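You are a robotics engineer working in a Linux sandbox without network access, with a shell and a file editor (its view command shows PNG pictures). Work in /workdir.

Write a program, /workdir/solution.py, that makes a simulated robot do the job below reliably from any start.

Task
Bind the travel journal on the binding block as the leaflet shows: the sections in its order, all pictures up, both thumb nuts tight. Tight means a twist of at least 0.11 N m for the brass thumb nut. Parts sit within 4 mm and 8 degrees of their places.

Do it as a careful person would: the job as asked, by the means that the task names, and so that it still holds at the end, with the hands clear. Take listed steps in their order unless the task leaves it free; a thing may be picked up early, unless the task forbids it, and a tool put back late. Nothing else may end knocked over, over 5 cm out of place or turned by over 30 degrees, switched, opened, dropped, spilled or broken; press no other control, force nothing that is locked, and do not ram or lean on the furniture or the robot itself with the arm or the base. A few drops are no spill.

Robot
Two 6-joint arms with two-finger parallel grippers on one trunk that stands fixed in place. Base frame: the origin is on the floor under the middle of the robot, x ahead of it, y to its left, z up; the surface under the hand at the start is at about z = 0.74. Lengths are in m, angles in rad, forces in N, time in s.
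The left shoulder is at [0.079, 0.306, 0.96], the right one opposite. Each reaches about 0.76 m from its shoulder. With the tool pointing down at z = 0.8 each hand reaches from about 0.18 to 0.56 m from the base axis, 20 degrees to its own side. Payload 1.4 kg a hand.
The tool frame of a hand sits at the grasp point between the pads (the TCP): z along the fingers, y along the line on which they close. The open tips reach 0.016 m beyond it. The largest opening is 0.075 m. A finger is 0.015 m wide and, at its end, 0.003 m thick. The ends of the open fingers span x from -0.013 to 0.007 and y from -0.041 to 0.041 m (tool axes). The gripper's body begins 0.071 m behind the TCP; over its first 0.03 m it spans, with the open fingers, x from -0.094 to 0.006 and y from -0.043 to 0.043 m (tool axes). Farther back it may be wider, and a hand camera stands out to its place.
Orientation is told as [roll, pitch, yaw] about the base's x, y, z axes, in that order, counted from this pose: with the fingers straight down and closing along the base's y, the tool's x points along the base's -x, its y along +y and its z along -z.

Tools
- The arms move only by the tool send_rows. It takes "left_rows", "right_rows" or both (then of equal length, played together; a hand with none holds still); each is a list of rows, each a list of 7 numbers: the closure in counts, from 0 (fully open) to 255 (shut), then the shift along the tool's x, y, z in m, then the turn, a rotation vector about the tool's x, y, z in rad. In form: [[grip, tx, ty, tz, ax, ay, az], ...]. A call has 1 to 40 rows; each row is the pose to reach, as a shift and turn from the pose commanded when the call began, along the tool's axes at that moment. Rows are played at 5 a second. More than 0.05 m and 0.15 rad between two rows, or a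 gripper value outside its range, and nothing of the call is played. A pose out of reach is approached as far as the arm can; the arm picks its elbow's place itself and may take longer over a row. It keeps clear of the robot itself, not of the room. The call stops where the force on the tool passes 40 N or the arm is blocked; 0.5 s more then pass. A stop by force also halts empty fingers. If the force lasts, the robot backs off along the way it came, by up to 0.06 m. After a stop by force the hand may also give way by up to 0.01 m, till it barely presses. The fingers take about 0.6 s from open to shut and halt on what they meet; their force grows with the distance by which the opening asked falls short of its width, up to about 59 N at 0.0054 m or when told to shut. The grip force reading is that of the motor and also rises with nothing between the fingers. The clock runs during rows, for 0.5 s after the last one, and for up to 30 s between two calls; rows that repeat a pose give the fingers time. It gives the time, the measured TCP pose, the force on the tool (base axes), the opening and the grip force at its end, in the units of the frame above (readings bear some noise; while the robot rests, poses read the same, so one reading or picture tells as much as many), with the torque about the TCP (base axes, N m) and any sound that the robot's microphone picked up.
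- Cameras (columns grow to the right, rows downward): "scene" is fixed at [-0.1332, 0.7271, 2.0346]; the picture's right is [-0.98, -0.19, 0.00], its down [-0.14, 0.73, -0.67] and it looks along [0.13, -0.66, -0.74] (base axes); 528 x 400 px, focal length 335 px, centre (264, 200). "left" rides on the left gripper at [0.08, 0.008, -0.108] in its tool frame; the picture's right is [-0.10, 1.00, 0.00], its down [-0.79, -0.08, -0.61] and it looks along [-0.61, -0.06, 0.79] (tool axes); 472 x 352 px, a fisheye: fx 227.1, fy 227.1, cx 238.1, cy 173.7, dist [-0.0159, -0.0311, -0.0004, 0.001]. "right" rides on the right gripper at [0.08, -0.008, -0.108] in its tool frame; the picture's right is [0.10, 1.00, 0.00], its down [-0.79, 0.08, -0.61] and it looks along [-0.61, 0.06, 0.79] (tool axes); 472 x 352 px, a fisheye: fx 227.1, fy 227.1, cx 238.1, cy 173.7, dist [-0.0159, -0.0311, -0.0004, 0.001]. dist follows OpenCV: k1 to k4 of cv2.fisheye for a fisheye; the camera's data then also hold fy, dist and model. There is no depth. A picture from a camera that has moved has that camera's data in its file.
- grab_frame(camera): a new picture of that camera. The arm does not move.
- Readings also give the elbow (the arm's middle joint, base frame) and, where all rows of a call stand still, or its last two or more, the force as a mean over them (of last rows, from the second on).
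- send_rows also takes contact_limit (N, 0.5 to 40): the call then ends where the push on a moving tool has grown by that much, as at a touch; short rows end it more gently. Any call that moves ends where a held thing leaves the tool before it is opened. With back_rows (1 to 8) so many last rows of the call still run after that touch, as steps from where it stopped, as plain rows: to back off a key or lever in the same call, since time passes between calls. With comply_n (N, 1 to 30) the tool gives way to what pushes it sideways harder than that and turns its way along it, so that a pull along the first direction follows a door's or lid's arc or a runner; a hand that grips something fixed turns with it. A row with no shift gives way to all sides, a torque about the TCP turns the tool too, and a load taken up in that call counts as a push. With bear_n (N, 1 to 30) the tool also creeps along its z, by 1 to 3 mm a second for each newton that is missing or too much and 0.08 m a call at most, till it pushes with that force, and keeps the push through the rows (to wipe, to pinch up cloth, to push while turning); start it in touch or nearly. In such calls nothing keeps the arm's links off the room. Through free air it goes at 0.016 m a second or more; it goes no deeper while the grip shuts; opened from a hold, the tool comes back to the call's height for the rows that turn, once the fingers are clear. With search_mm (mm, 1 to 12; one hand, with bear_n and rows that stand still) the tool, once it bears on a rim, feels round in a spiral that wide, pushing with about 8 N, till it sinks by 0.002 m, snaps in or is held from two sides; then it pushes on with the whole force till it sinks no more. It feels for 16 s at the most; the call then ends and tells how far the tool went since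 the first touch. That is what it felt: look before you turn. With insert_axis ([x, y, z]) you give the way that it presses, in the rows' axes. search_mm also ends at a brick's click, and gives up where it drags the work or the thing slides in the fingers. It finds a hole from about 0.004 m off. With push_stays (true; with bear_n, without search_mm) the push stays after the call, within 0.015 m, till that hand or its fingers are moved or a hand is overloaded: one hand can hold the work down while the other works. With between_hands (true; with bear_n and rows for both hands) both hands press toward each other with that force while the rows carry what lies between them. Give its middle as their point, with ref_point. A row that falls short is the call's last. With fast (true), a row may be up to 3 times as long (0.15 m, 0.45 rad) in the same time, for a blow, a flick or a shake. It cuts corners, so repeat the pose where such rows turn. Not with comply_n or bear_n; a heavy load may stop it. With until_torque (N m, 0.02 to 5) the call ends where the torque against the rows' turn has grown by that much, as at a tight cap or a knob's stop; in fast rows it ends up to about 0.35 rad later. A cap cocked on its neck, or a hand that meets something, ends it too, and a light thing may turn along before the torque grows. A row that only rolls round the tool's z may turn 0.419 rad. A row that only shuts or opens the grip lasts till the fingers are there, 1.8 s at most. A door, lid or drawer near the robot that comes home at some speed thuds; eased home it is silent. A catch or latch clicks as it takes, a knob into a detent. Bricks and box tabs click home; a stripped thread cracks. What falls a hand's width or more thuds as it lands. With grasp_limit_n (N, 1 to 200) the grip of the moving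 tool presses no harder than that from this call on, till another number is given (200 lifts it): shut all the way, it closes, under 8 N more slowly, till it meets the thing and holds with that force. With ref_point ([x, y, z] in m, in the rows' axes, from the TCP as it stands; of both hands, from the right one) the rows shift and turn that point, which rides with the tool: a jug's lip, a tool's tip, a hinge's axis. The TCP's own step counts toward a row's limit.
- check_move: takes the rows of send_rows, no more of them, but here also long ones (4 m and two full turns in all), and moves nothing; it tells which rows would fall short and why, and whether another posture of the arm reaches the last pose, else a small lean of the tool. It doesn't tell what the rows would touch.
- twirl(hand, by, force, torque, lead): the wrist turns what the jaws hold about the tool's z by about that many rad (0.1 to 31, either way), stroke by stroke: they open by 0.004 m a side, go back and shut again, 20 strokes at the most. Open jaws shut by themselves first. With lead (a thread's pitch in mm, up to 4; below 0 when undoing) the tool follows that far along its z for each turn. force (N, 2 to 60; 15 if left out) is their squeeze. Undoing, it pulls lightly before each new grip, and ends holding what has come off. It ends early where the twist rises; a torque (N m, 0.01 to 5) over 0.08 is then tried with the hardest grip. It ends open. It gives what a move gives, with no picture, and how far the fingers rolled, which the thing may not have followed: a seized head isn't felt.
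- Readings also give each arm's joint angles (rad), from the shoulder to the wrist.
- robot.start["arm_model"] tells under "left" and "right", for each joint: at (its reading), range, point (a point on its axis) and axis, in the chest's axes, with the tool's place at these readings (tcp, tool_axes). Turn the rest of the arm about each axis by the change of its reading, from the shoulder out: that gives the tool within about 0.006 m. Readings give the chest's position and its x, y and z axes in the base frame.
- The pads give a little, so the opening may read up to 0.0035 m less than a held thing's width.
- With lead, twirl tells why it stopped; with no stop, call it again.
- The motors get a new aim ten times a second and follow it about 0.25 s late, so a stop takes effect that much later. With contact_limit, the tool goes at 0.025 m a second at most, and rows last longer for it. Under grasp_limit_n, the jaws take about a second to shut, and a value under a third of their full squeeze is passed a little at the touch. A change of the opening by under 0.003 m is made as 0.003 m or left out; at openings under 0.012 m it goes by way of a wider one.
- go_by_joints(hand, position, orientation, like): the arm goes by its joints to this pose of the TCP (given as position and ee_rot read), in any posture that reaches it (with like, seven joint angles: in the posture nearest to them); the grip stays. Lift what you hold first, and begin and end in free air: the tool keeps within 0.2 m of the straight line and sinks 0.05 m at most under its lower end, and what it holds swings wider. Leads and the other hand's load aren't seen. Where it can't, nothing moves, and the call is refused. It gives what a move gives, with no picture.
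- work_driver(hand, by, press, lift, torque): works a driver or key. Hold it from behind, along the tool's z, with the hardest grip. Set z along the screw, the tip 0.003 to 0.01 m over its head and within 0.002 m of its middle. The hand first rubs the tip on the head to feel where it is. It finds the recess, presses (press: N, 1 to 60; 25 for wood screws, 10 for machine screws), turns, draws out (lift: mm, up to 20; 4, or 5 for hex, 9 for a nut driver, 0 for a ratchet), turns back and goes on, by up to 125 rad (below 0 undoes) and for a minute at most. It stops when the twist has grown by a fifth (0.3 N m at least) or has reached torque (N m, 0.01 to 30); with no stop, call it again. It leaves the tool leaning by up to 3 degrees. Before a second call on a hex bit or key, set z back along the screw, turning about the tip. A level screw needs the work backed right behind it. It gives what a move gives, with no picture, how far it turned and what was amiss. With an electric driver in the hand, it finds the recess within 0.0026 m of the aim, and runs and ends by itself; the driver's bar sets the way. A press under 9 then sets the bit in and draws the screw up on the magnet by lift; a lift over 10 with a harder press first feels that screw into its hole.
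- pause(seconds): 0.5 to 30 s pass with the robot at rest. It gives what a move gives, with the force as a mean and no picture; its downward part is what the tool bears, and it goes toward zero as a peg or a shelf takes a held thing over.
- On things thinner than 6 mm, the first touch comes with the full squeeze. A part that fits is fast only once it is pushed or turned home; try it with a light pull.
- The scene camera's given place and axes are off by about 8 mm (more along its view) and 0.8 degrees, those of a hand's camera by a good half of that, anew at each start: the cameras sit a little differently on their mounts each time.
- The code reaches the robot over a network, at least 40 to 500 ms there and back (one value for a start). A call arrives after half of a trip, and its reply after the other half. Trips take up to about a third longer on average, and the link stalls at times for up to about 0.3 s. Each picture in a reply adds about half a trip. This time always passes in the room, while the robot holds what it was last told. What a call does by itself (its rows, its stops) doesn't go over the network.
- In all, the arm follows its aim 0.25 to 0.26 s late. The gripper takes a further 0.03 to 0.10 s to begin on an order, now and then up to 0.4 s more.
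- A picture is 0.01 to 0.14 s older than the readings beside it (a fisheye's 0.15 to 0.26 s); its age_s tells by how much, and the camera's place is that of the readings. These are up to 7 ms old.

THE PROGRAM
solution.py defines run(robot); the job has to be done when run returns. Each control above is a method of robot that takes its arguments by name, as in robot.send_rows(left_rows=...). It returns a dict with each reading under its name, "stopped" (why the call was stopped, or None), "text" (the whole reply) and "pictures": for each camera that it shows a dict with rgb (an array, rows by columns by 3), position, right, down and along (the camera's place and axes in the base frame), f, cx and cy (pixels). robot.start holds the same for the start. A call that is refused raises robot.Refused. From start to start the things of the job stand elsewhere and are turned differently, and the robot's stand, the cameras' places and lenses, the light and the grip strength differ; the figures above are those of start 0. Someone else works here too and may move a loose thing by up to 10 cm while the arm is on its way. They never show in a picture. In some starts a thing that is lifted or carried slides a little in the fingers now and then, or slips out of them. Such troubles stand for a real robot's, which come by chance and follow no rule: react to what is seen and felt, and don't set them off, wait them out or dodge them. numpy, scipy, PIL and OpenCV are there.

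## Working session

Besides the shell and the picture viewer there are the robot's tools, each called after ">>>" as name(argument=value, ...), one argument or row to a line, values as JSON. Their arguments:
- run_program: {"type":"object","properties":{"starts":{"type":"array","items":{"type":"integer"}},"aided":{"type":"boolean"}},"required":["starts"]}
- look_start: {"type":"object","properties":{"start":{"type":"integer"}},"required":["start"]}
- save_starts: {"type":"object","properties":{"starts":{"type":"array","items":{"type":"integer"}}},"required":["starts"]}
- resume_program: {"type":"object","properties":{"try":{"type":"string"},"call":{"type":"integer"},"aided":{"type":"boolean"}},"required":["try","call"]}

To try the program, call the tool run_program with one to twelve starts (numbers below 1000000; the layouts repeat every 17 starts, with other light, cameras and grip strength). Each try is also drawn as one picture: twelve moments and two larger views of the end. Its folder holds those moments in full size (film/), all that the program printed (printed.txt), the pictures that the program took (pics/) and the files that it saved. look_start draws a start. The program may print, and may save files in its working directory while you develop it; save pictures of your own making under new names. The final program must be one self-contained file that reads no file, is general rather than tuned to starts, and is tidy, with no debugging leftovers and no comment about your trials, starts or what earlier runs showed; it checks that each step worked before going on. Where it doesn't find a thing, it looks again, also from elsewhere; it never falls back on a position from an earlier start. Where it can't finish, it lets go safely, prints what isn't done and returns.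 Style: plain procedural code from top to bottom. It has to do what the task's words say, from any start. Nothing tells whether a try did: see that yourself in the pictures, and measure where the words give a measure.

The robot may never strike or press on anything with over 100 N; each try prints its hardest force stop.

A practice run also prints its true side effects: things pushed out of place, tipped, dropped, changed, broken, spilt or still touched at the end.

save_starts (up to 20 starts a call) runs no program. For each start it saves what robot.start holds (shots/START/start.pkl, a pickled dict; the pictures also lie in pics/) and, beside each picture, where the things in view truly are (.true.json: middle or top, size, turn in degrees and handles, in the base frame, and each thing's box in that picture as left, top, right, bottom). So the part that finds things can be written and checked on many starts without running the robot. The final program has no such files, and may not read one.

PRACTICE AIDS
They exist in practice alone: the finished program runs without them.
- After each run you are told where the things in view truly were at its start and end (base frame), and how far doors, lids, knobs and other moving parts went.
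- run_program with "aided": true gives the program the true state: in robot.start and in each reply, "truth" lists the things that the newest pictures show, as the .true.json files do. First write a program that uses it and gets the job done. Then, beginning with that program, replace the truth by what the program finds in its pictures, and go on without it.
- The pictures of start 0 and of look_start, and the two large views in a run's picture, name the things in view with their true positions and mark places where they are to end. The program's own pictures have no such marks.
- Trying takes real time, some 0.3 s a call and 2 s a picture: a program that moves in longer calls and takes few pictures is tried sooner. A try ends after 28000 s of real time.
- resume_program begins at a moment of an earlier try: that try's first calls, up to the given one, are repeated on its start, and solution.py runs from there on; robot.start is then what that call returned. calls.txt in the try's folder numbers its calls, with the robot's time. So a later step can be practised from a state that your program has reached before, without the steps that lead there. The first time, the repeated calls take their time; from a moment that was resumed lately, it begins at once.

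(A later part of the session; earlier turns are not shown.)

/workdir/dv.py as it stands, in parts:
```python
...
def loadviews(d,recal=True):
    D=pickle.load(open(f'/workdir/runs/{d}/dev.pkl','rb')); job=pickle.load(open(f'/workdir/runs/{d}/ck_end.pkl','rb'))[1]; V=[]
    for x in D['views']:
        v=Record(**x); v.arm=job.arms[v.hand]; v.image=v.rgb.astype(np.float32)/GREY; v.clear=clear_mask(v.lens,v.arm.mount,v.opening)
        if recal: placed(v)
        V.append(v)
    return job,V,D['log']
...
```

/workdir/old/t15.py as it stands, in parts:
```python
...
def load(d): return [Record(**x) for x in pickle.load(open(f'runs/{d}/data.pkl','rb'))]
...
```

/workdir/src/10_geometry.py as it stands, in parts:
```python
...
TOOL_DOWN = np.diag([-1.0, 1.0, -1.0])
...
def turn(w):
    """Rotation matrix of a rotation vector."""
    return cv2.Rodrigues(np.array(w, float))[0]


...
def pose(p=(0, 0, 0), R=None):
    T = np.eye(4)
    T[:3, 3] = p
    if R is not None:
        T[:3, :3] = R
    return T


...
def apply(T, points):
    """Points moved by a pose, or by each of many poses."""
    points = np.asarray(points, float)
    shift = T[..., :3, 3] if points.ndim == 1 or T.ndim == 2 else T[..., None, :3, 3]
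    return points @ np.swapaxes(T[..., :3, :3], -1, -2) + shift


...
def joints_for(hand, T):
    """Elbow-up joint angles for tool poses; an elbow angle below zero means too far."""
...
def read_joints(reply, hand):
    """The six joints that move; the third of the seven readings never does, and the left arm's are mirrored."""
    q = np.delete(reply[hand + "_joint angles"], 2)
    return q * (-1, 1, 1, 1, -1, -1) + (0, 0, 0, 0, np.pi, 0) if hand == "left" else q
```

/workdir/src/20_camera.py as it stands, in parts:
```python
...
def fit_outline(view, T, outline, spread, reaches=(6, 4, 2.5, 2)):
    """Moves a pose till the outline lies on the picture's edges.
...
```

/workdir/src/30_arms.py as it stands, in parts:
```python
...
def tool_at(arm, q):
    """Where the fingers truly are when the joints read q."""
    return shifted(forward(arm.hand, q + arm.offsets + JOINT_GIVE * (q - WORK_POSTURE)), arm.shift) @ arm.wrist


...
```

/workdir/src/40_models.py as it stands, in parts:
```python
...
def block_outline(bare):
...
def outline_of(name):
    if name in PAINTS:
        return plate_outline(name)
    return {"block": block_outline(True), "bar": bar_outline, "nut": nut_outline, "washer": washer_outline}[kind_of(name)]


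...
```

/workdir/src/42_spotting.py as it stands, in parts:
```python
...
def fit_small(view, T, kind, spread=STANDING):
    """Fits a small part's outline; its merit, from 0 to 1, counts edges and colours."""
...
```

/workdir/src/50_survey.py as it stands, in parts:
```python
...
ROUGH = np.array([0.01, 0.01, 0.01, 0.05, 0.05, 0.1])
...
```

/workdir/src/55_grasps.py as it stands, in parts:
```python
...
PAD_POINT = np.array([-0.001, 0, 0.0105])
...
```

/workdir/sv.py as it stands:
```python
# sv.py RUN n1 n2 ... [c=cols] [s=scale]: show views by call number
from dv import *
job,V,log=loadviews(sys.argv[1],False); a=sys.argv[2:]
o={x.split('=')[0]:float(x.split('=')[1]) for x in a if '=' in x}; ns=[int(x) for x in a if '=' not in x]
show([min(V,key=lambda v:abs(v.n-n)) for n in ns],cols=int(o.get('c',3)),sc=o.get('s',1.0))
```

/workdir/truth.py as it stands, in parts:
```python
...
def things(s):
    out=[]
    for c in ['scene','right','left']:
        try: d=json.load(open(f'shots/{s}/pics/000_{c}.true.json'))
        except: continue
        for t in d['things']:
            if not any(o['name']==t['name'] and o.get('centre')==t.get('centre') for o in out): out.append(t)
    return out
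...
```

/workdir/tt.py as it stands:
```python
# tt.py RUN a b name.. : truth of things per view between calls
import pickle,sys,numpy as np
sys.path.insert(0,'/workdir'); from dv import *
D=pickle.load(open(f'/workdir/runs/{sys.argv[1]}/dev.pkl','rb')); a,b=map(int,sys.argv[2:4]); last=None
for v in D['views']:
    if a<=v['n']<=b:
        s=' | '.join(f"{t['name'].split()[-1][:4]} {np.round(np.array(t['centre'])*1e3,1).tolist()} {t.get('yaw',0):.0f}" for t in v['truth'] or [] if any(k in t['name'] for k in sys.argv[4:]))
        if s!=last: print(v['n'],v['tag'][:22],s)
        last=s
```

```bash
cd /workdir && cat > t44.py <<'E'
# t44.py RUN a b: free fits of flat things / touch heights
from dv import *
np.set_printoptions(precision=1)
job,V,log=loadviews(sys.argv[1],False)
for v in V:
    if int(sys.argv[2])<=v.n<=int(sys.argv[3]) and v.hand=='left':
        out=[]
        for name in ('block','front','first washer'):
            if name in v.things:
                T=v.things[name]
                if name=='first washer': f=fit_small(v,T,'washer',(0.008,0.008,0.008,0.005,0.005,0.01)); f=fit_small(v,f.T,'washer',(0.008,0.008,0.008,0.005,0.005,0.01))
                else: f=fit_outline(v,T,outline_of(name) if name!='block' else block_outline(False),ROUGH,(10,7,5,3,2,2))
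                if f.count and f.support>0.6 and f.seen>0.3: out.append(f'{name} {(f.T[:3,3]-T[:3,3])*1e3} z{f.T[2,3]*1e3:.1f} s{f.support:.2f} v{f.seen:.2f}')
        print(v.n,v.tag,np.round(v.q,2).tolist(),' | '.join(out))
E
python t44.py 032_start7 370 740 | cut -c1-220 | head -24; python - <<'E'
import pickle,numpy as np
D=pickle.load(open('/workdir/runs/032_start7/dev.pkl','rb'))
for n,name,k,r in D['log']:
    if n in (421,437,452): print(r['text'][:700]); print()
E
```

```text
381 look_at:first washer [-0.83, 0.92, 1.24, 0.98, 1.61, -0.69] first washer [0.3 4.1 1.8] z744.3 s1.00 v1.00
387 pick:first washer [-0.94, 0.7, 1.74, 0.45, 1.35, -0.76] first washer [2.9 1.5 0.8] z743.3 s1.00 v0.94
400 look_at:first washer [-0.83, 0.92, 1.25, 0.97, 1.62, -0.7] first washer [2.3 1.3 1.3] z743.8 s0.97 v1.00
420 pick:first washer [-0.85, 0.88, 1.38, 0.81, 1.94, 1.39] first washer [-1.5 -0.8  2.6] z745.1 s1.00 v1.00
436 pick:first washer [-0.88, 0.8, 1.56, 0.5, 1.82, 0.66] block [ 8.3 -4.6 -7.9] z762.1 s0.80 v0.43 | first washer [ 0.5 -0.9  2.1] z744.6 s0.97 v1.00
451 pick:first washer [-0.91, 0.77, 1.62, 0.4, 1.56, -0.12] block [4.9 2.  1.7] z771.7 s0.73 v0.82 | front [ 0.5  2.3 -0.9] z808.1 s0.60 v0.45 | first washer [ 3.9 -0.1  1.4] z743.9 s1.00 v0.91
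466 pick:first washer [-0.94, 0.82, 1.5, 0.6, 1.32, -0.91] first washer [4.8 1.6 0.5] z743.0 s1.00 v1.00
481 pick:first washer [-0.95, 0.96, 1.25, 1.0, 1.26, -1.75] 
498 pick:first washer [-0.86, 0.92, 1.31, 0.9, 1.95, 1.54] first washer [1.9 2.5 4.1] z746.6 s0.97 v1.00
544 pick:first washer [-0.96, 0.83, 1.48, 0.9, 1.26, -1.77] 
557 look_at:first washer [-0.85, 0.88, 1.25, 1.01, 1.62, -0.7] first washer [  8.8   2.3 -15.8] z742.7 s1.00 v1.00
559 pick:first washer [-0.85, 0.78, 1.58, 0.72, 1.94, 1.41] first washer [-3.5 -2.2 -3. ] z739.5 s0.61 v1.00
573 look_at:first washer [-0.85, 0.88, 1.26, 1.01, 1.61, -0.7] first washer [  8.    1.5 -14.1] z744.4 s1.00 v1.00
575 pick:first washer [-0.9, 0.67, 1.8, 0.31, 1.62, 0.06] block [ 3.3 -1.4  1.3] z771.3 s0.69 v0.81 | front [-0.5 -0.2 -1.3] z807.7 s0.64 v0.48 | first washer [-2.2 -2.9  1.1] z743.6 s1.00 v1.00
588 look_at:first washer [-0.84, 0.92, 1.23, 0.98, 1.62, -0.7] first washer [1.9 1.9 2. ] z744.5 s1.00 v1.00
590 pick:first washer [-0.93, 0.7, 1.73, 0.44, 1.37, -0.73] first washer [-2.1 -1.4  2. ] z744.5 s0.94 v1.00
603 look_at:first washer [-0.85, 0.89, 1.24, 1.02, 1.62, -0.69] first washer [  9.5   1.3 -15.3] z743.2 s1.00 v1.00
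605 pick:first washer [-0.87, 0.72, 1.7, 0.47, 1.86, 0.81] block [ 14.4 -11.9 -12.7] z757.3 s0.80 v0.41 | first washer [-3.9 -5.  -5.5] z737.0 s0.61 v1.00
618 look_at:first washer [-0.83, 0.93, 1.23, 0.99, 1.6, -0.7] first washer [2.1 0.9 2. ] z744.5 s1.00 v1.00
620 pick:first washer [-0.95, 0.82, 1.5, 0.82, 1.25, -1.58] first washer [0.3 1.6 0.6] z743.1 s1.00 v1.00
631 look_at:first washer [-0.84, 0.92, 1.22, 1.0, 1.62, -0.69] first washer [ 5.3  2.5 -6.3] z744.2 s1.00 v1.00
633 pick:first washer [-0.85, 0.82, 1.5, 0.82, 1.95, 1.59] 
647 look_at:first washer [-0.84, 0.93, 1.23, 0.98, 1.6, -0.7] first washer [1.4 1.1 1.4] z743.9 s1.00 v1.00
649 pick:first washer [-0.87, 0.7, 1.72, 0.45, 1.84, 0.76] block [ 13.2 -11.3 -11.2] z758.8 s0.80 v0.43
time: 1051.4
left_position: [0.3446, -0.0624, 0.7607]
left_ee_rot: [0.004, -0.382, -2.252]
left_contact_force: [1.1, 1.6, 7.0]
left_mean force: [0.94, 1.24, 7.01]
left_ft_torque: [0.12, 0.08, -0.06]
left_opening: 0.0308
left_gripper_force: 0.3
left_joint angles: [0.86, 0.904, 0.0, 1.395, 0.766, 1.196, -1.375]
left_elbow: [0.2079, 0.1278, 1.123]
right_position: [0.2355, -0.461, 0.9299]
right_ee_rot: [0.026, -0.058, -0.658]
right_contact_force: [0.3, -1.1, 1.0]
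right_mean force: [1.47, -0.43, 0.42]
right_ft_torque: [-0.02, 0.04, -0.03]
right_opening: 0.0312
right_gripper_force: 0.0
right_joint angles: [-0.747, 0.007, 0.0, 2.011, 1.07, 1.539, -0.089]
right_elbow: [0.076, -0.3148, 1.2239]
left j

time: 1099.4
left_position: [0.3464, -0.0604, 0.7604]
left_ee_rot: [-0.017, -0.375, -1.557]
left_contact_force: [-0.9, 1.7, 8.3]
left_mean force: [-0.73, 1.32, 6.9]
left_ft_torque: [0.09, 0.14, -0.02]
left_opening: 0.0312
left_gripper_force: 0.1
left_joint angles: [0.867, 0.824, 0.0, 1.562, 0.471, 1.321, -0.656]
left_elbow: [0.1979, 0.137, 1.1388]
right_position: [0.2353, -0.4629, 0.9299]
right_ee_rot: [0.011, -0.056, -0.657]
right_contact_force: [0.8, -0.7, 0.5]
right_mean force: [1.17, -0.81, 0.11]
right_ft_torque: [-0.04, 0.0, 0.02]
right_opening: 0.0752
right_gripper_force: 0.1
right_joint angles: [-0.744, 0.012, 0.0, 2.005, 1.07, 1.555, -0.087]
right_elbow: [0.0769, -0.3159, 1.224]
left

time: 1144.3
left_position: [0.3464, -0.0608, 0.76]
left_ee_rot: [-0.028, -0.359, -0.778]
left_contact_force: [-1.0, 1.6, 7.5]
left_mean force: [-1.92, 1.65, 7.47]
left_ft_torque: [-0.03, 0.11, 0.01]
left_opening: 0.0312
left_gripper_force: 0.1
left_joint angles: [0.894, 0.801, 0.0, 1.616, 0.365, 1.585, 0.108]
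left_elbow: [0.191, 0.137, 1.1441]
right_position: [0.238, -0.4608, 0.9305]
right_ee_rot: [0.025, -0.059, -0.656]
right_contact_force: [0.5, -0.7, -1.0]
right_mean force: [1.24, -0.66, 0.3]
right_ft_torque: [0.0, 0.03, 0.06]
right_opening: 0.0752
right_gripper_force: 0.1
right_joint angles: [-0.74, 0.01, 0.0, 2.004, 1.07, 1.541, -0.082]
right_elbow: [0.077, -0.315, 1.2238]
left joints 
```

```bash
cd /workdir && awk '$1>=840 && $1<=940' runs/032_start7/trace.txt | grep -v "see_held\|find_block\|see block\|swing" | grep -v "fit_outline.* 77[01]\.\|fit_outline.* 769\." | cut -c1-125 | head -48; python tt.py 032_start7 840 945 nut | cut -c1-100;  python sv.py 032_start7 872 883 926 s=1; grep "too_high" runs/032_start7/trace.txt | awk '{printf "%s:%.1f ", $1,$NF*1000}'
```

```text
 840   2229   pick -> True
 840   2229  feel_nut L .
 844   2244   too_high  -> 0.001083
 846   2249  fit_outline  -> fit s0.56 v1.00 m0.00 <518.3 90.5 766.0 y-95.8 l0.1>
 846   2249  look_at_block  -> (,<510.7 17.8 770.0 y-96.1 l0.0>)
 851   2257  settle  -> 0.3774
 852   2260  too_high  -> -0.008059
 855   2264  fit_small  -> fit s0.92 v1.00 m0.92 <502.1 92.7 827.8 y-95.9 l0.0>
 855   2264 ## checkpoint 15
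 855   2264 square_stack 
 857   2270  plan_move  -> R c0.4 p[60.  0. 12.] t12 r0 y180
 862   2285  settle  -> 0.3776
 863   2287  shut -> 56.0
 865   2291 ## checkpoint 16
 865   2291 tighten first nut
 868   2302  plan_strokes  -> L t21 -1.74..0.84
 870   2307  fit_small  -> fit s0.82 v1.00 m0.82 <537.9 87.8 825.9 y-96.1 l0.1>
 872   2310  fit_outline  -> fit s0.86 v0.92 m0.00 <539.1 89.1 826.0 y-32.0 l0.0>
 874   2312  settle  -> 12.78
 875   2314  shut -> 0.0
 875   2314  !! grip_nut: the fingers missed the first nut
 875   2314 free_hands 
 877   2318 tighten first nut
 879   2322  plan_strokes  -> L t21 -1.74..0.84
 881   2327  fit_small  -> fit s0.76 v1.00 m0.76 <537.9 87.1 825.9 y-96.0 l0.1>
 883   2330  fit_outline  -> fit s0.84 v1.00 m0.00 <539.4 88.9 826.0 y15.8 l0.0>
 885   2333  settle  -> 4.43
 886   2335  shut -> 3.2
 886   2335  !! grip_nut: the fingers missed the first nut
 886   2335 free_hands 
 888   2338 tighten first nut
 890   2343  plan_strokes  -> L t21 -1.74..0.84
 892   2348  fit_small  -> fit s0.84 v1.00 m0.70 <537.6 87.2 825.9 y-95.9 l0.1>
 894   2352  fit_outline  -> fit s0.84 v1.00 m0.00 <540.3 89.2 826.0 y-6.7 l0.0>
 896   2354  settle  -> 7.899
 897   2356  shut -> 0.0
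 897   2356  !! grip_nut: the fingers missed the first nut
 897   2356 free_hands 
 899   2359 tighten first nut
 901   2364  plan_strokes  -> L t21 -1.74..0.84
 903   2369  fit_small  -> fit s0.82 v1.00 m0.82 <538.6 87.4 825.9 y-96.1 l0.1>
 905   2372  fit_outline  -> fit s0.79 v1.00 m0.00 <539.1 88.7 826.0 y-0.3 l0.0>
 907   2375  settle  -> 0.8841
 908   2377  shut -> 15.2
 908   2377  grip_nut  -> [539.1  88.7 826. ]
 912   2393  fit_outline  -> fit s0.76 v1.00 m0.00 <538.3 87.3 825.6 y18.7 l0.0>
 914   2396  settle  -> 4.438
 915   2398  shut -> 15.2
840 pick:second nut nut [388.0, 38.0, 769.0] 90 | nut [537.0, 88.0, 826.0] 70
844 feel_nut:second nut nut [517.0, 60.0, 816.0] -96 | nut [537.0, 88.0, 826.0] 70
846 look_at_block:second n nut [494.0, 87.0, 853.0] -96 | nut [537.0, 88.0, 826.0] 70
855 <lambda>:second nut nut [501.0, 92.0, 826.0] -96 | nut [537.0, 88.0, 826.0] 70
879 look_at:first nut nut [502.0, 92.0, 826.0] -96 | nut [538.0, 88.0, 826.0] 70
912 grip_nut:first nut nut [502.0, 92.0, 826.0] -96 | nut [538.0, 88.0, 826.0] -76
919 grip_nut:first nut nut [502.0, 92.0, 826.0] -97 | nut [538.0, 87.0, 825.0] 139
926 grip_nut:first nut nut [502.0, 92.0, 826.0] -97 | nut [538.0, 87.0, 825.0] -8
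944 grip_nut:first nut nut [502.0, 92.0, 826.0] -96 | nut [537.0, 88.0, 825.0] -155
75:-4.9 97:-9.7 98:0.4 118:-10.6 119:-0.8 136:-9.6 137:1.0 182:-11.1 183:0.6 201:-9.1 202:-0.3 224:-11.9 225:-0.4 254:-10.9 255:0.3 274:-10.2 275:1.1 298:-14.9 299:0.2 319:-6.2 736:-8.7 771:-7.3 804:-2.7 808:-7.4 844:1.1 852:-8.1 
```

View /workdir/v/a.png

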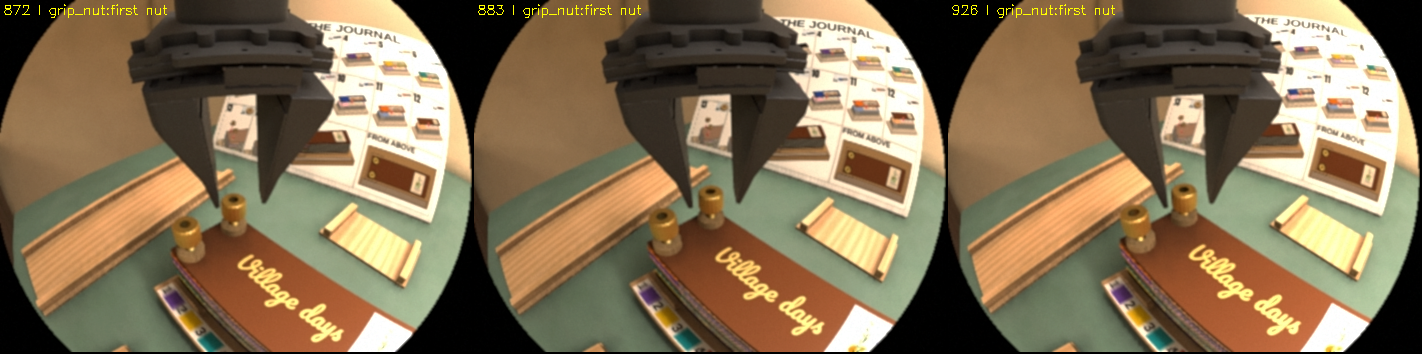

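```bash
cd /workdir && cat > t45.py <<'E'
# t45.py RUN hand a b : measured joints, commanded joints, pad
from dv import *
run,hand,a,b=sys.argv[1],sys.argv[2],int(sys.argv[3]),int(sys.argv[4])
n,job=pickle.load(open(f'runs/{run}/ck_end.pkl','rb')); arm=job.arms[hand]
D=pickle.load(open(f'runs/{run}/dev.pkl','rb')); cmd=None
for n,name,k,r in D['log']:
    if n==0: continue
    if name=='go_by_joints' and k['hand']==hand: cmd=pose(k['position'],Rotation.from_euler('xyz',k['orientation']).as_matrix()@TOOL_DOWN)
    if name=='send_rows' and hand+'_rows' in k:
        row=k[hand+'_rows'][-1]; cmd=cmd@pose(row[1:4],turn(row[4:]))
        if a<=n<=b:
            q=read_joints(r,hand); qc=joints_for(hand,cmd)
            extra=[l for l in r['text'].splitlines() if 'row' in l]
            print(n,len(k[hand+'_rows']),'pad',np.round(apply(tool_at(arm,q),PAD_POINT)*1e3,1),'q',np.round(q*1e3).astype(int),'cmd-q',np.round((qc-q)*1e3).astype(int),np.round(r[hand+'_contact_force']).astype(int),'%.1f'%(r[hand+'_opening']*1e3),extra[0][:80] if extra else '')
E
python t45.py 032_start7 left 869 932
```

```text
869 20 pad [536.5  89.2 848.5] q [ -452  1108   600  1339  1240 -1302] cmd-q [  7  12  33 -28 -12  -7] [0 1 0] 26.8 
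871 11 pad [541.3  85.5 838.2] q [ -454  1105   648  1272  1241 -1302] cmd-q [  2 -42  61 -39  -1   0] [ 3 -1  1] 26.8 
873 3 pad [538.5  88.2 825.1] q [ -454  1157   597  1309  1234 -1302] cmd-q [  0  -9  48 -22 -17   0] [-3  1  0] 26.8 
874 3 pad [543.8  86.6 841.9] q [ -457  1154   538  1344  1220 -1302] cmd-q [  3 -39  56 -30 -10   0] [-1  2 -1] 26.8 
875 6 pad [548.1  84.1 854.5] q [ -457  1155   487  1368  1222 -1302] cmd-q [  0  -5  48 -24  -2   0] [-2  0  0] 0.0 
878 20 pad [485.4  29.9 894.6] q [-559  723 1150  866 1596  -17] cmd-q [ -3 -38  26 -24   9  12] [ 3 -3  1] 74.8 
880 20 pad [535.8  88.2 848. ] q [ -454  1114   590  1347  1241 -1304] cmd-q [  9   6  44 -37 -13  -5] [-2  1  1] 27.2 
882 11 pad [538.9  85.5 833.1] q [ -456  1112   654  1271  1241 -1300] cmd-q [  2 -47  51 -37 -13   9] [ 4 -2  0] 27.2 
884 3 pad [539.1  87.5 826.4] q [ -457  1126   654  1267  1227 -1302] cmd-q [  1  20  -3   4 -15   2] [-5  2  0] 27.2 
885 3 pad [541.1  87.2 833.6] q [ -457  1122   634  1281  1224 -1302] cmd-q [  0 -35  17  -1 -17   0] [ 4 -2  0] 27.2 
886 6 pad [542.3  85.4 843. ] q [ -459  1124   593  1311  1224 -1302] cmd-q [  2  -6  38 -30   0   0] [ 2 -1  0] 3.2 
889 20 pad [486.2  30.1 895.1] q [-559  721 1152  862 1592  -19] cmd-q [ -3 -36  24 -20  13  14] [ 3 -3  0] 74.8 
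891 20 pad [537.7  87.4 849.6] q [ -454  1119   574  1351  1240 -1306] cmd-q [  9   0  62 -42 -12  -3] [0 0 1] 26.8 
893 12 pad [538.9  85.6 831.1] q [ -456  1108   670  1258  1240 -1302] cmd-q [  2 -46  42 -27 -12  11] [ 4 -3  0] 26.8 
895 3 pad [541.7  86.3 826.4] q [ -457  1143   621  1279  1227 -1302] cmd-q [  1  -5  46 -21 -18   0] [-3  2  0] 26.8 
896 3 pad [542.1  88.  837.1] q [ -457  1140   585  1316  1217 -1302] cmd-q [  0 -37  33 -15 -17   0] [-1  0 -1] 26.8 
897 6 pad [545.6  86.5 844.3] q [ -456  1141   555  1328  1219 -1302] cmd-q [ -1  -5  27 -12  -2   0] [-3  0  0] 0.0 
900 20 pad [485.5  30.7 894.1] q [-559  719 1159  859 1592  -16] cmd-q [ -3 -34  17 -17  14  11] [ 3 -2  0] 75.2 
902 20 pad [537.   88.  848.5] q [ -452  1108   600  1335  1245 -1300] cmd-q [  7   9  39 -28 -17  -9] [ 0 -1  0] 27.2 
904 11 pad [540.   86.1 832.1] q [ -454  1107   668  1257  1241 -1300] cmd-q [  2 -40  33 -22 -13   0] [ 3 -2 -1] 27.2 
906 3 pad [537.5  87.8 825. ] q [ -456  1124   663  1265  1233 -1300] cmd-q [  2  14   2   6 -15   0] [-4  2  0] 27.2 
907 3 pad [538.8  87.8 828.4] q [ -457  1121   656  1269  1227 -1300] cmd-q [  1 -39   4  -4 -14   0] [ 0  0 -1] 27.2 
908 6 pad [539.5  87.4 836.2] q [ -457  1122   623  1297  1227 -1300] cmd-q [  0  -5  30 -28   0   0] [-4  3  0] 15.2 
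909 34 pad [538.6  88.1 833.5] q [-365 1121  635 1295 1964 1325] cmd-q [ 9 24  4 -6  9 22] [-4  0  1] 15.2 
910 3 pad [540.4  86.3 837.2] q [-367 1126  611 1306 1964 1326] cmd-q [  2  -9  21 -11   0  -1] [0 0 0] 26.0 
911 35 pad [539.6  85.2 829.8] q [ -454  1105   681  1244  1247 -1292] cmd-q [ -6  20   0   6 -19 -14] [-3  2  0] 26.0 
913 3 pad [538.7  85.6 829. ] q [ -454  1112   670  1255  1247 -1293] cmd-q [ 0 14  8  2  0  1] [-3  1  0] 26.0 
914 3 pad [539.8  85.1 833.3] q [ -454  1112   653  1267  1247 -1293] cmd-q [ 0 -4 14 -6  0  0] [0 0 0] 26.0 
915 6 pad [537.9  86.1 835.7] q [ -454  1114   639  1288  1247 -1293] cmd-q [  0  -6  11 -21   0   0] [-1  1 -2] 15.2 
916 34 pad [538.3  89.6 831.3] q [-365 1124  637 1295 1957 1326] cmd-q [  6  18  10 -12  15  18] [-4  1  1] 15.2 
917 3 pad [542.5  86.3 839.4] q [-368 1124  606 1304 1957 1326] cmd-q [ 3 -4 28 -9  0  0] [ 1 -1  0] 26.0 
918 34 pad [540.5  81.9 829.3] q [ -461  1110   674  1241  1240 -1302] cmd-q [ -2  14   9   8 -12  -7] [1 1 1] 26.4 
920 3 pad [538.2  85.7 828.4] q [ -461  1112   674  1255  1227 -1302] cmd-q [  0  17  -3   7 -15   0] [-4  2  1] 26.0 
921 3 pad [539.7  85.5 831. ] q [ -461  1114   660  1262  1224 -1302] cmd-q [  0  -6  11  -7 -17   0] [-1  1 -1] 26.0 
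922 6 pad [538.6  86.1 834. ] q [ -461  1124   628  1293  1224 -1302] cmd-q [  0 -14  29 -31   0   0] [-6  3 -2] 15.2 
923 34 pad [538.4  89.2 829.9] q [-365 1133  625 1302 1959 1330] cmd-q [  8  14  13 -15  13  16] [-5  2  0] 15.2 
924 3 pad [540.6  87.1 833.7] q [-368 1136  604 1309 1957 1330] cmd-q [ 3 -7 18 -7  2  0] [-2  1  0] 26.4 
925 35 pad [539.   84.3 827.5] q [ -456  1121   658  1260  1247 -1299] cmd-q [ -5   7  20 -10 -19  -8] [-5  2 -1] 26.4 
927 3 pad [541.   83.3 837.5] q [ -456  1117   627  1283  1247 -1299] cmd-q [  0 -31  28 -11   0   0] [-1  1 -1] 26.4 
928 3 pad [545.8  81.3 838.1] q [ -456  1157   546  1318  1245 -1299] cmd-q [  0   3  78 -23   2   0] [-2  1  3] 26.0 
929 6 pad [549.1  79.6 848.1] q [ -456  1182   457  1370  1245 -1299] cmd-q [  0 -29  86 -52   0   0] [0 0 0] 0.0 
932 20 pad [486.1  30.  894.6] q [-559  721 1154  860 1594  -14] cmd-q [ -3 -36  22 -18  12   9] [3 0 0] 74.4 
```

```bash
cd /workdir && wc -l src/*.py && ls runs | tail -5 && cat src/30_arms.py
```

```text
   156 src/10_geometry.py
   321 src/20_camera.py
   292 src/30_arms.py
   224 src/40_models.py
   153 src/42_spotting.py
   167 src/45_travel.py
   177 src/50_survey.py
   208 src/52_finding.py
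   292 src/55_grasps.py
   210 src/60_handling.py
   254 src/70_steps.py
    95 src/80_screwing.py
    38 src/90_run.py
  2587 total
032_start15
032_start3
032_start4
032_start7
032_start8


# ---------------------------------------------------------------- moving the soft arms

FULL_OPENING = 0.075
GEAR_PLAY = 1e-3 * np.array([2.8, 0, 0, 0.5, 1.6, 1.1])
WORK_POSTURE = np.array([0.0, 0.6, 1.55, 1.0, np.pi / 2, 0.0])
JOINT_GIVE = 1e-3 * np.array([0, 7.0, -5.6, -17.0, -13.6, 0])


def camera_pose(picture):
    axes = np.array([picture["right"], picture["down"], picture["along"]]).T
    return pose(picture["position"], turn(turn_of(axes)))


def new_arm(hand, start):
    q, picture = read_joints(start, hand), start["pictures"][hand]
    tool = forward(hand, q)
    mount = inverse(tool) @ camera_pose(picture)
    return Record(hand=hand, q=q, play=np.zeros(6), command=tool, sense=np.zeros(6),
                  gap=FULL_OPENING, opening=FULL_OPENING, twist=0.0, berth=0.022, held=None, mount=mount,
                  lens=make_lens(picture), gains=np.ones(3), offsets=np.zeros(6), shift=np.zeros(3), wrist=np.eye(4))


def tool_at(arm, q):
    """Where the fingers truly are when the joints read q."""
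    return shifted(forward(arm.hand, q + arm.offsets + JOINT_GIVE * (q - WORK_POSTURE)), arm.shift) @ arm.wrist


def tool_of(arm):
    return tool_at(arm, arm.q + arm.play)


def joints_at(arm, T):
    q = joints_for(arm.hand, shifted(T @ inverse(arm.wrist), -arm.shift)) - arm.offsets
    return WORK_POSTURE + (q - WORK_POSTURE) / (1 + JOINT_GIVE)


def joint_room(q):
    """How far the joint nearest to its limit is from it."""
    return np.minimum(q - JOINT_LOW, JOINT_HIGH - q).min(-1)


def body_room(arm, q, gap=FULL_OPENING):
    """How far the hand may still come toward the robot's crossbeam and shoulders."""
    tips = gap / 2 + 0.0035
    corners = [(x, side * y, z) for side in (1, -1) for x, y, z in (
        (0.006, tips, 0.016), (-0.006, tips, 0.016), (0.006, tips + 0.014, -0.035), (-0.114, 0.045, -0.035), (0.095, 0.012, -0.121),
        (-0.053, 0.063, -0.054), (0.001, 0.063, -0.054), (-0.053, 0.063, -0.067), (0.001, 0.063, -0.067))]
    x, y, z = np.moveaxis(apply(forward(arm.hand, q), corners), -1, 0)
    beam = np.linalg.norm(np.maximum([x - BEAM_FRONT, np.abs(y) - 0.426, z - BEAM_TOP, BEAM_BOTTOM - z], 0), axis=0)
    shoulder = np.linalg.norm([x - SHOULDER_X, np.abs(y) - SHOULDER_Y, np.maximum(z - 1.0, 0)], axis=0) - 0.05
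    return np.minimum(beam, shoulder).min(-1) - arm.berth


def room_at(arm, poses, gap=FULL_OPENING):
    """The joint angles for many poses, and the room that is left there; a millimetre from the body counts as 0.02 rad."""
    q = joints_at(arm, poses)
    room = joint_room(q)
    near = (poses[..., 0, 3] < 0.35) & (room > -0.1)
    room[near] = np.minimum(room[near], 20 * body_room(arm, q[near], gap))
    return q, room


def friction(hand, q):
    """How far each joint sags past its command, and how far it trails it."""
    wrist = chain(hand, q)[2][4]
    out = np.hypot(wrist[0] - SHOULDER_X, wrist[1] - SIDE[hand] * SHOULDER_Y) - 0.4
    return (1e-3 * np.array([0, 3 + 12 * out, 2.5, 0, 0, 0]),
            1e-3 * np.array([5.8, 22.5 + 62 * out, 12.5, 9, 10, 8.5]))


def take_up_play(arm, q):
    arm.play = np.clip(arm.play - (q - arm.q), -GEAR_PLAY, GEAR_PLAY)
    arm.q = q


def take_readings(job, reply):
    for hand, arm in job.arms.items():
        take_up_play(arm, read_joints(reply, hand))
        arm.opening, arm.twist = reply[hand + "_opening"], reply[hand + "_ft_torque"][2]


def pin_command(job, arm):
    """Commands the pose that the arm has, so that the commanded pose is known again."""
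    arm.command = forward(arm.hand, np.clip(arm.q - friction(arm.hand, arm.q)[0], JOINT_LOW - 0.03, JOINT_HIGH + 0.03))
    angles = Rotation.from_matrix(arm.command[:3, :3] @ TOOL_DOWN).as_euler("xyz")
    try:
        take_readings(job, job.robot.go_by_joints(hand=arm.hand, position=arm.command[:3, 3].tolist(),
                                                  orientation=angles.tolist()))
    except job.robot.Refused:
        take_readings(job, job.robot.pause(seconds=0.5))
    arm.sense = np.zeros(6)


def send(job, arm, commands, **options):
    """Plays commanded poses, one a row. Returns why the robot stopped, or None."""
    poses = [arm.command]
    for T in commands:
        step = difference(T, poses[-1])
        count = int(max(np.linalg.norm(step[:3]) / 0.048, np.linalg.norm(step[3:]) / 0.145)) + 1
        poses += [between(poses[-1], T, k / count) for k in range(1, count + 1)]
    grip = float(np.clip(255 * (1 - arm.gap / FULL_OPENING), 0, 255))
    poses = poses[1:]
    while poses:
        rows = []
        for T in poses[:40]:
            relative = inverse(arm.command) @ T
            rows.append([grip] + relative[:3, 3].tolist() + turn_of(relative[:3, :3]).tolist())
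            if np.linalg.norm(rows[-1][4:]) > 2.8:
                break
        reply = job.robot.send_rows(**{arm.hand + "_rows": rows}, **options)
        arm.command, poses = poses[len(rows) - 1], poses[len(rows):]
        take_readings(job, reply)
        if reply["stopped"] or "out of reach" in reply["text"]:
            arm.berth += 0.003 * ("robot's body" in reply["text"])
            for each in job.arms.values():
                pin_command(job, each)
            return reply["stopped"] or "a pose was out of reach"
    return None


def command_for(arm, motors):
    return forward(arm.hand, np.clip(motors, JOINT_LOW - (0, 0, 0.1, 0.04, 0.04, 0.035), JOINT_HIGH + 0.035))


def follow(job, arm, path, rest=2, **options):
    """Leads the arm along joint angles, commanding each joint ahead by its friction."""
    level, sense = arm.q + arm.play, np.zeros(6)
    levels, senses = [level], [sense]
    for q in path:
        moving = np.abs(q - level) > 0.002
        sense = np.where(moving, np.sign(q - level), sense)
        level = np.where(moving | (sense * (q - level) > 0), q, level)
        levels.append(level)
        senses.append(sense)
    commands = []
    for level, sense, coming in zip(levels, senses, senses[1:] + senses[-1:]):
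        sag, band = friction(arm.hand, level)
        lead = np.where(coming != sense, 0.7 * coming, sense)
        motor = level + np.where(lead == 0, -arm.play, lead * (band + GEAR_PLAY))
        commands.append(command_for(arm, motor - sag))
    for level in levels[1:len(levels) // 2]:
        take_up_play(arm, level)
    arm.sense = senses[-1]
    stopped = send(job, arm, commands + commands[-1:] * rest, **options)
    if stopped:
        raise RuntimeError("the %s arm was stopped: %s" % (arm.hand, stopped))


def eased(length, limit):
    """Shares of a way, one a row, that start and end gently; length and limit are in the same unit."""
    count = int(np.ceil(length / limit))
    steps = np.minimum(np.minimum(np.arange(1, count + 3), np.arange(count + 2, 0, -1)) ** 1.5 / 5, 1)
    return np.cumsum(steps) / steps.sum()


def straight_path(arm, start, goal, speed):
    step = difference(goal, start)
    length = max(np.linalg.norm(step[:3]), 0.2 * np.linalg.norm(step[3:]), 1e-6)
    return [joints_at(arm, between(start, goal, share)) for share in eased(length, speed / 5)]


def move(job, arm, *goals, speed=0.05, rest=2):
    """Moves the fingers in straight lines through the poses."""
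    path, start = [], tool_of(arm)
    for goal in goals:
        path += straight_path(arm, start, goal, speed)
        start = goal
    if min(joint_room(q) for q in path) < min(-0.06, joint_room(arm.q) - 0.03):
        raise RuntimeError("a pose is out of the %s arm's reach" % arm.hand)
    follow(job, arm, path, rest)


def sunk(arm, q, point, height):
    """The joint angles at which the shoulder alone has brought a point of the tool to this height."""
    for _ in range(3):
        at = apply(tool_at(arm, q), point)
        q = q + np.eye(6)[1] * (at[2] - height) / (bearing(arm, at)[1] - 0.02)
    return q


def correction(q, slopes, error, movers):
    """A small step of the joints that takes an error away; those that are of little use are left alone."""
    give = movers * np.array([0.005, 0.012, 0.008, 0.02, 0.02, 0.03]) ** 2
    for _ in range(3):
        step = give * (slopes.T @ np.linalg.solve(slopes * give @ slopes.T + np.eye(6), error))
        stuck = np.where(step > 0, q + step > JOINT_HIGH + 0.02, q + step < JOINT_LOW - 0.02)
        give = np.where(stuck | (np.linalg.norm(slopes * step, axis=0) < 0.35), 0, give)
    return np.where(give > 0, step, 0)


def settle(job, arm, goal, point=(0, 0, 0.012), within=(0.0007, 0.001, 0.02, 0.012), tries=5, ahead=False):
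    """Corrects what friction left: within holds the level, height, tilt and turn errors allowed at a point of the tool.

    The wrist does it if it can, as it moves more finely. With ahead, the goal is to be met when the shoulder sinks.
    """
    allowed = np.array(within)[[0, 0, 1, 2, 2, 3]]
    goal = goal @ pose(point)

    def miss(q):
        return difference(goal, tool_at(arm, sunk(arm, q, point, goal[2, 3]) if ahead else q) @ pose(point)) / allowed

    for attempt in range(tries + 1):
        q = arm.q + arm.play
        error = miss(q)
        worst = max(np.hypot(*error[:2]), np.abs(error[2:]).max())
        if attempt == tries or worst < 1:
            return worst
        slopes = np.array([(error - miss(q + 1e-4 * e)) / 1e-4 for e in np.eye(6)]).T
        step = correction(q, slopes, error, np.array([0, not ahead, 0, 1, 1, 1]))
        if np.abs(error - slopes @ step).max() > 0.8:
            step = correction(q, slopes, error, np.array([1, not ahead, 1, 1, 1, 1]))
        sag, band = friction(arm.hand, q)
        sense = np.sign(step)
        fresh = q + step - sag + sense * (band + GEAR_PLAY)
        further = np.clip(joints_for(arm.hand, arm.command) + 0.9 * step, fresh - 0.008, fresh + 0.008)
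        motors = np.where(sense == 0, arm.q - sag, np.where(sense == arm.sense, further, fresh))
        arm.sense = sense
        stopped = send(job, arm, [command_for(arm, motors)] * 3)
        if stopped:
            raise RuntimeError("the %s arm was stopped: %s" % (arm.hand, stopped))


def set_grip(job, arm, gap, force=None, rows=2):
    """Opens or shuts the fingers to a gap while the joints stay where they are."""
    arm.gap, arm.sense = gap, np.zeros(6)
    still = forward(arm.hand, arm.q - friction(arm.hand, arm.q)[0])
    send(job, arm, [still] * rows, **({"grasp_limit_n": force} if force else {}))


def look(job, arm):
    picture = job.robot.grab_frame(camera=arm.hand)["pictures"][arm.hand]
    return placed(Record(arm=arm, q=arm.q + arm.play, lens=arm.lens, image=balanced(picture["rgb"] / GREY, arm.gains),
                         clear=clear_mask(arm.lens, arm.mount, arm.opening)))


def placed(view):
    """Sets the view's camera pose by what is now known of the arm."""
    view.T = tool_at(view.arm, view.q) @ view.arm.mount
    return view


# ---------------------------------------------------------------- learning where the hands truly are

# Per arm: six joint offsets, the fingers' error in the work posture, and a shift and turn of the hand.
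ERROR_SPREAD = np.array([0.012, 0.018, 0.018, 0.06, 0.04, 0.06, 0.003, 0.003, 0.008] + [0.0012] * 3 + [0.006] * 3)
POSE_NOISE = np.diag([0.0007] * 3 + [0.004] * 3) ** 2


def set_errors(arm, errors):
    arm.offsets = errors[:6]
    arm.shift = errors[6:9] + (forward(arm.hand, WORK_POSTURE) - forward(arm.hand, WORK_POSTURE + arm.offsets))[:3, 3]
    arm.wrist = pose(errors[9:12], turn(errors[12:]))


def note_sighting(job, view, fit, place):
    """Keeps a sighting of a thing that lies level; place is shared by all sightings of it at that spot."""
    weight = fit.info @ np.linalg.inv(3 * np.eye(6) + POSE_NOISE @ fit.info)
    job.sightings.append(Record(arm=view.arm, q=view.q, seen=inverse(view.T @ inverse(view.arm.mount)) @ fit.T,
                                weight=(weight + weight.T) / 2, place=place))


def calibrate(job, rounds=2):
    """Finds the arms' errors and the things' places that agree best with all sightings."""
    places = list({id(s.place): s.place for s in job.sightings}.values())
    column = {id(place): 30 + 3 * k for k, place in enumerate(places)}
    home = {hand: jacobian(hand, WORK_POSTURE)[:3] for hand in HANDS}
    prior = np.r_[np.tile(ERROR_SPREAD ** -2.0, 2), np.ones(3 * len(places))]
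    for _ in range(rounds):
        normal, slope = np.diag(prior), -prior * np.r_[job.errors, np.zeros(3 * len(places))]
        for s in job.sightings:
            _, axes, points = chain(s.arm.hand, s.q + s.arm.offsets)
            tool = tool_at(s.arm, s.q)
            thing, R = tool @ s.seen, tool[:3, :3]
            slopes = np.zeros((6, 18))
            slopes[:, :6] = np.vstack([np.cross(axes, thing[:3, 3] - s.arm.shift - points).T - home[s.arm.hand], np.transpose(axes)])
            slopes[:3, 6:9], slopes[:3, 9:12] = np.eye(3), R
            slopes[:, 12:15] = np.vstack([np.cross(R.T, thing[:3, 3] - tool[:3, 3]).T, R])
            slopes[[0, 1, 5], [15, 16, 17]] = -1
            error = difference(s.place.T, thing)
            weight = s.weight / (1 + error @ s.weight @ error / 25)
            at = np.r_[15 * HANDS.index(s.arm.hand) + np.arange(15), column[id(s.place)] + np.arange(3)]
            normal[np.ix_(at, at)] += slopes.T @ weight @ slopes
            slope[at] += slopes.T @ weight @ error
        step = np.linalg.solve(normal, slope)
        job.errors = job.errors + step[:30]
        for k, hand in enumerate(HANDS):
            set_errors(job.arms[hand], job.errors[15 * k:15 * k + 15])
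        for place in places:
            x, y, yaw = step[column[id(place)]:][:3]
            place.T = nudged(place.T, np.array([x, y, 0, 0, 0, yaw]))
```

```bash
cd /workdir && cat src/80_screwing.py && cat src/90_run.py
```

```text
# ---------------------------------------------------------------- screwing the nuts down

THREAD_PITCH, NUT_GAP = 0.001, 0.026
LIGHT_GRIP, FIRM_GRIP = 15, 55
SEATED_TWIST, TIGHT_TWIST = 0.105, 0.27


def round_nut(middle, yaw, tilt):
    """The tool pose with the fingertips on both sides of a nut."""
    return grasp(middle, yaw, tilt, 0, 2 * NUT_RADIUS, lowest=middle[2] - 0.0038).T


def plan_strokes(job, name):
    """The arm, tilt and range of yaws for the longest stroke round a nut."""
    middle, options = job.things[name].T[:3, 3], []
    boxes = obstacles(job, [name] + WASHERS)
    for arm in job.arms.values():
        yaws = bearing(arm, middle)[0] + np.arange(-2.4, 2.41, 0.06)
        for tilt in np.radians((0, 7, 14, 21, 28, 35)):
            poses = np.array([round_nut(middle - 0.004 * UP, yaw, tilt) for yaw in yaws])
            joints, room = room_at(arm, poses, NUT_GAP)
            able = (room > 0.03) & (joints[:, 2] > JOINT_LOW[2] + 0.15) & (room_at(arm, shifted(poses, 0.028 * UP), NUT_GAP)[1] > -0.04)
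            able &= [fits and hand_fits(boxes, T, NUT_GAP, 0.001) for fits, T in zip(able, poses)]
            ends = np.flatnonzero(np.diff(np.r_[0, able, 0])).reshape(-1, 2)
            options += [Record(arm=arm, tilt=tilt, low=yaws[a], high=yaws[b - 1]) for a, b in ends]
    plan = max(options, key=lambda option: option.high - option.low - 2 * option.tilt, default=None)
    if plan is None or plan.high - plan.low < 0.7:
        raise RuntimeError("no hand can turn the %s" % name)
    return plan


def swing(job, plan, middle, start, end, rest=1):
    """Turns the hand round the nut. Returns the twist against a clockwise turn that is felt at the end.

    The wrist lags behind the arm's other joints, so the hand goes slowly where the wrist has much to do.
    """
    arm, yaws = plan.arm, np.linspace(start, end, 25)
    joints = joints_at(arm, np.array([round_nut(middle, yaw, plan.tilt) for yaw in yaws]))
    lagging = np.c_[joints[1:, :3], joints[:-1, 3:]]
    strays = np.linalg.norm((forward(arm.hand, joints[1:]) - forward(arm.hand, lagging))[:, :3, 3], axis=1)
    rows = np.r_[0, np.cumsum(np.maximum(strays / 0.007, abs(yaws[1] - yaws[0]) / 0.14))]
    path = [joints_at(arm, round_nut(middle, yaw, plan.tilt)) for yaw in np.interp(eased(rows[-1], 1) * rows[-1], rows, yaws)]
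    follow(job, arm, path, rest)
    return arm.twist


def grip_nut(job, plan, name, middle, yaw, force):
    """Centres the open fingers on the nut by sight and shuts them. Returns the nut's middle."""
    arm = plan.arm
    fit = fit_outline(look(job, arm), pose(middle), nut_outline, (0.003, 0.003, 0.0003, 0.003, 0.003, 1), (6, 4, 2.5, 2))
    if fit.support > 0.5:
        middle = np.r_[fit.T[:2, 3], middle[2]]
    settle(job, arm, round_nut(middle, yaw, plan.tilt), PAD_POINT, (0.001, 0.001, 0.03, 0.1), 2)
    set_grip(job, arm, 0, force, 6)
    if not grips(arm, 2 * NUT_RADIUS):
        raise RuntimeError("the fingers missed the %s" % name)
    return middle


def tighten(job, name):
    """Runs a nut down with a light grip, which slips once it is seated, and tightens it with a firm one."""
    find_block(job)
    plan, thing = plan_strokes(job, name), job.things[name]
    arm, middle = plan.arm, thing.T[:3, 3].copy()
    seated_z = BLOCK_Z + stack_height(job) + WASHER_HEIGHT + NUT_HEIGHT / 2 - 0.0007
    arm.gap = NUT_GAP
    travel(job, arm, shifted(round_nut(middle, plan.high, plan.tilt), UP * 0.02))
    fit = fit_small(look(job, arm), thing.T, "nut", STANDING * (1, 1, 0.2, 1, 1, 1))
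    if fit.support < 0.5:
        raise RuntimeError("the %s is not to be seen on its post" % name)
    middle[:2] = fit.T[:2, 3]
    move(job, arm, *(shifted(round_nut(middle, plan.high, plan.tilt), UP * z) for z in (0.014, 0)), speed=0.03)
    seated, turned, twist = False, 0.0, 0.0
    while twist < TIGHT_TWIST:
        if turned > 11 * 2 * np.pi:
            raise RuntimeError("the %s does not get tight" % name)
        seated = seated or middle[2] <= seated_z + 0.0001
        middle = grip_nut(job, plan, name, middle, plan.high, FIRM_GRIP if seated else LIGHT_GRIP)
        yaw = plan.high
        if seated:
            while twist < TIGHT_TWIST and yaw > plan.low + 0.07:
                step = min(0.07 if twist > SEATED_TWIST or yaw == plan.high else 0.14, yaw - plan.low)
                twist, yaw = swing(job, plan, middle, yaw, yaw - step, rest=2), yaw - step
        else:
            seated, yaw = swing(job, plan, middle, yaw, plan.low) > SEATED_TWIST, plan.low
        set_grip(job, arm, NUT_GAP, rows=3)
        turned += plan.high - yaw
        middle[2] = max(middle[2] - THREAD_PITCH * (plan.high - yaw) / (2 * np.pi), seated_z)
        note_on_block(job, name, pose(np.r_[thing.on_block[:2, 3], middle[2] - BLOCK_Z]))
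        if twist < TIGHT_TWIST:
            swing(job, plan, middle, yaw, plan.high)
    note_on_block(job, name, pose(np.r_[thing.on_block[:2, 3], seated_z - BLOCK_Z]))
    lift(job, arm, 0.025)


# ---------------------------------------------------------------- the job

def binding_steps(job):
    """The leaflet's steps: what each brings about, its routine and the routine's arguments."""
    return ([("the post bar in its pocket", set_bar)]
            + [("the %s %s laid on" % (name, "section" if name in SECTION_PAINTS else "cover"), lay_plate, name)
               for name in ["back"] + job.order + ["front"]]
            + [("the %s on" % name, put_washer, name, hole) for name, hole in zip(WASHERS, HOLES)]
            + [("the %s on" % name, put_nut, name, hole) for name, hole in zip(NUTS, HOLES)]
            + [("the stack evened up", square_stack)]
            + [("the %s tight" % name, tighten, name) for name in 2 * NUTS]
            + [("the stack evened up again", square_stack)])


def clear_away(job):
    free_hands(job)
    for arm in job.arms.values():
        park(job, arm)


def run(robot):
    job = new_job(robot)
    steps = [("the whole binding",)]
    try:
        persist(job, survey)
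        steps = binding_steps(job)
        while steps:
            persist(job, *steps[0][1:])
            steps.pop(0)
        print("The journal is bound.")
    except RuntimeError as error:
        print("Stopped, as %s. Not done: %s." % (error, "; ".join(step[0] for step in steps)))
    try:
        persist(job, clear_away)
    except RuntimeError as error:
        print("The hands are not clear, as %s." % error)
```

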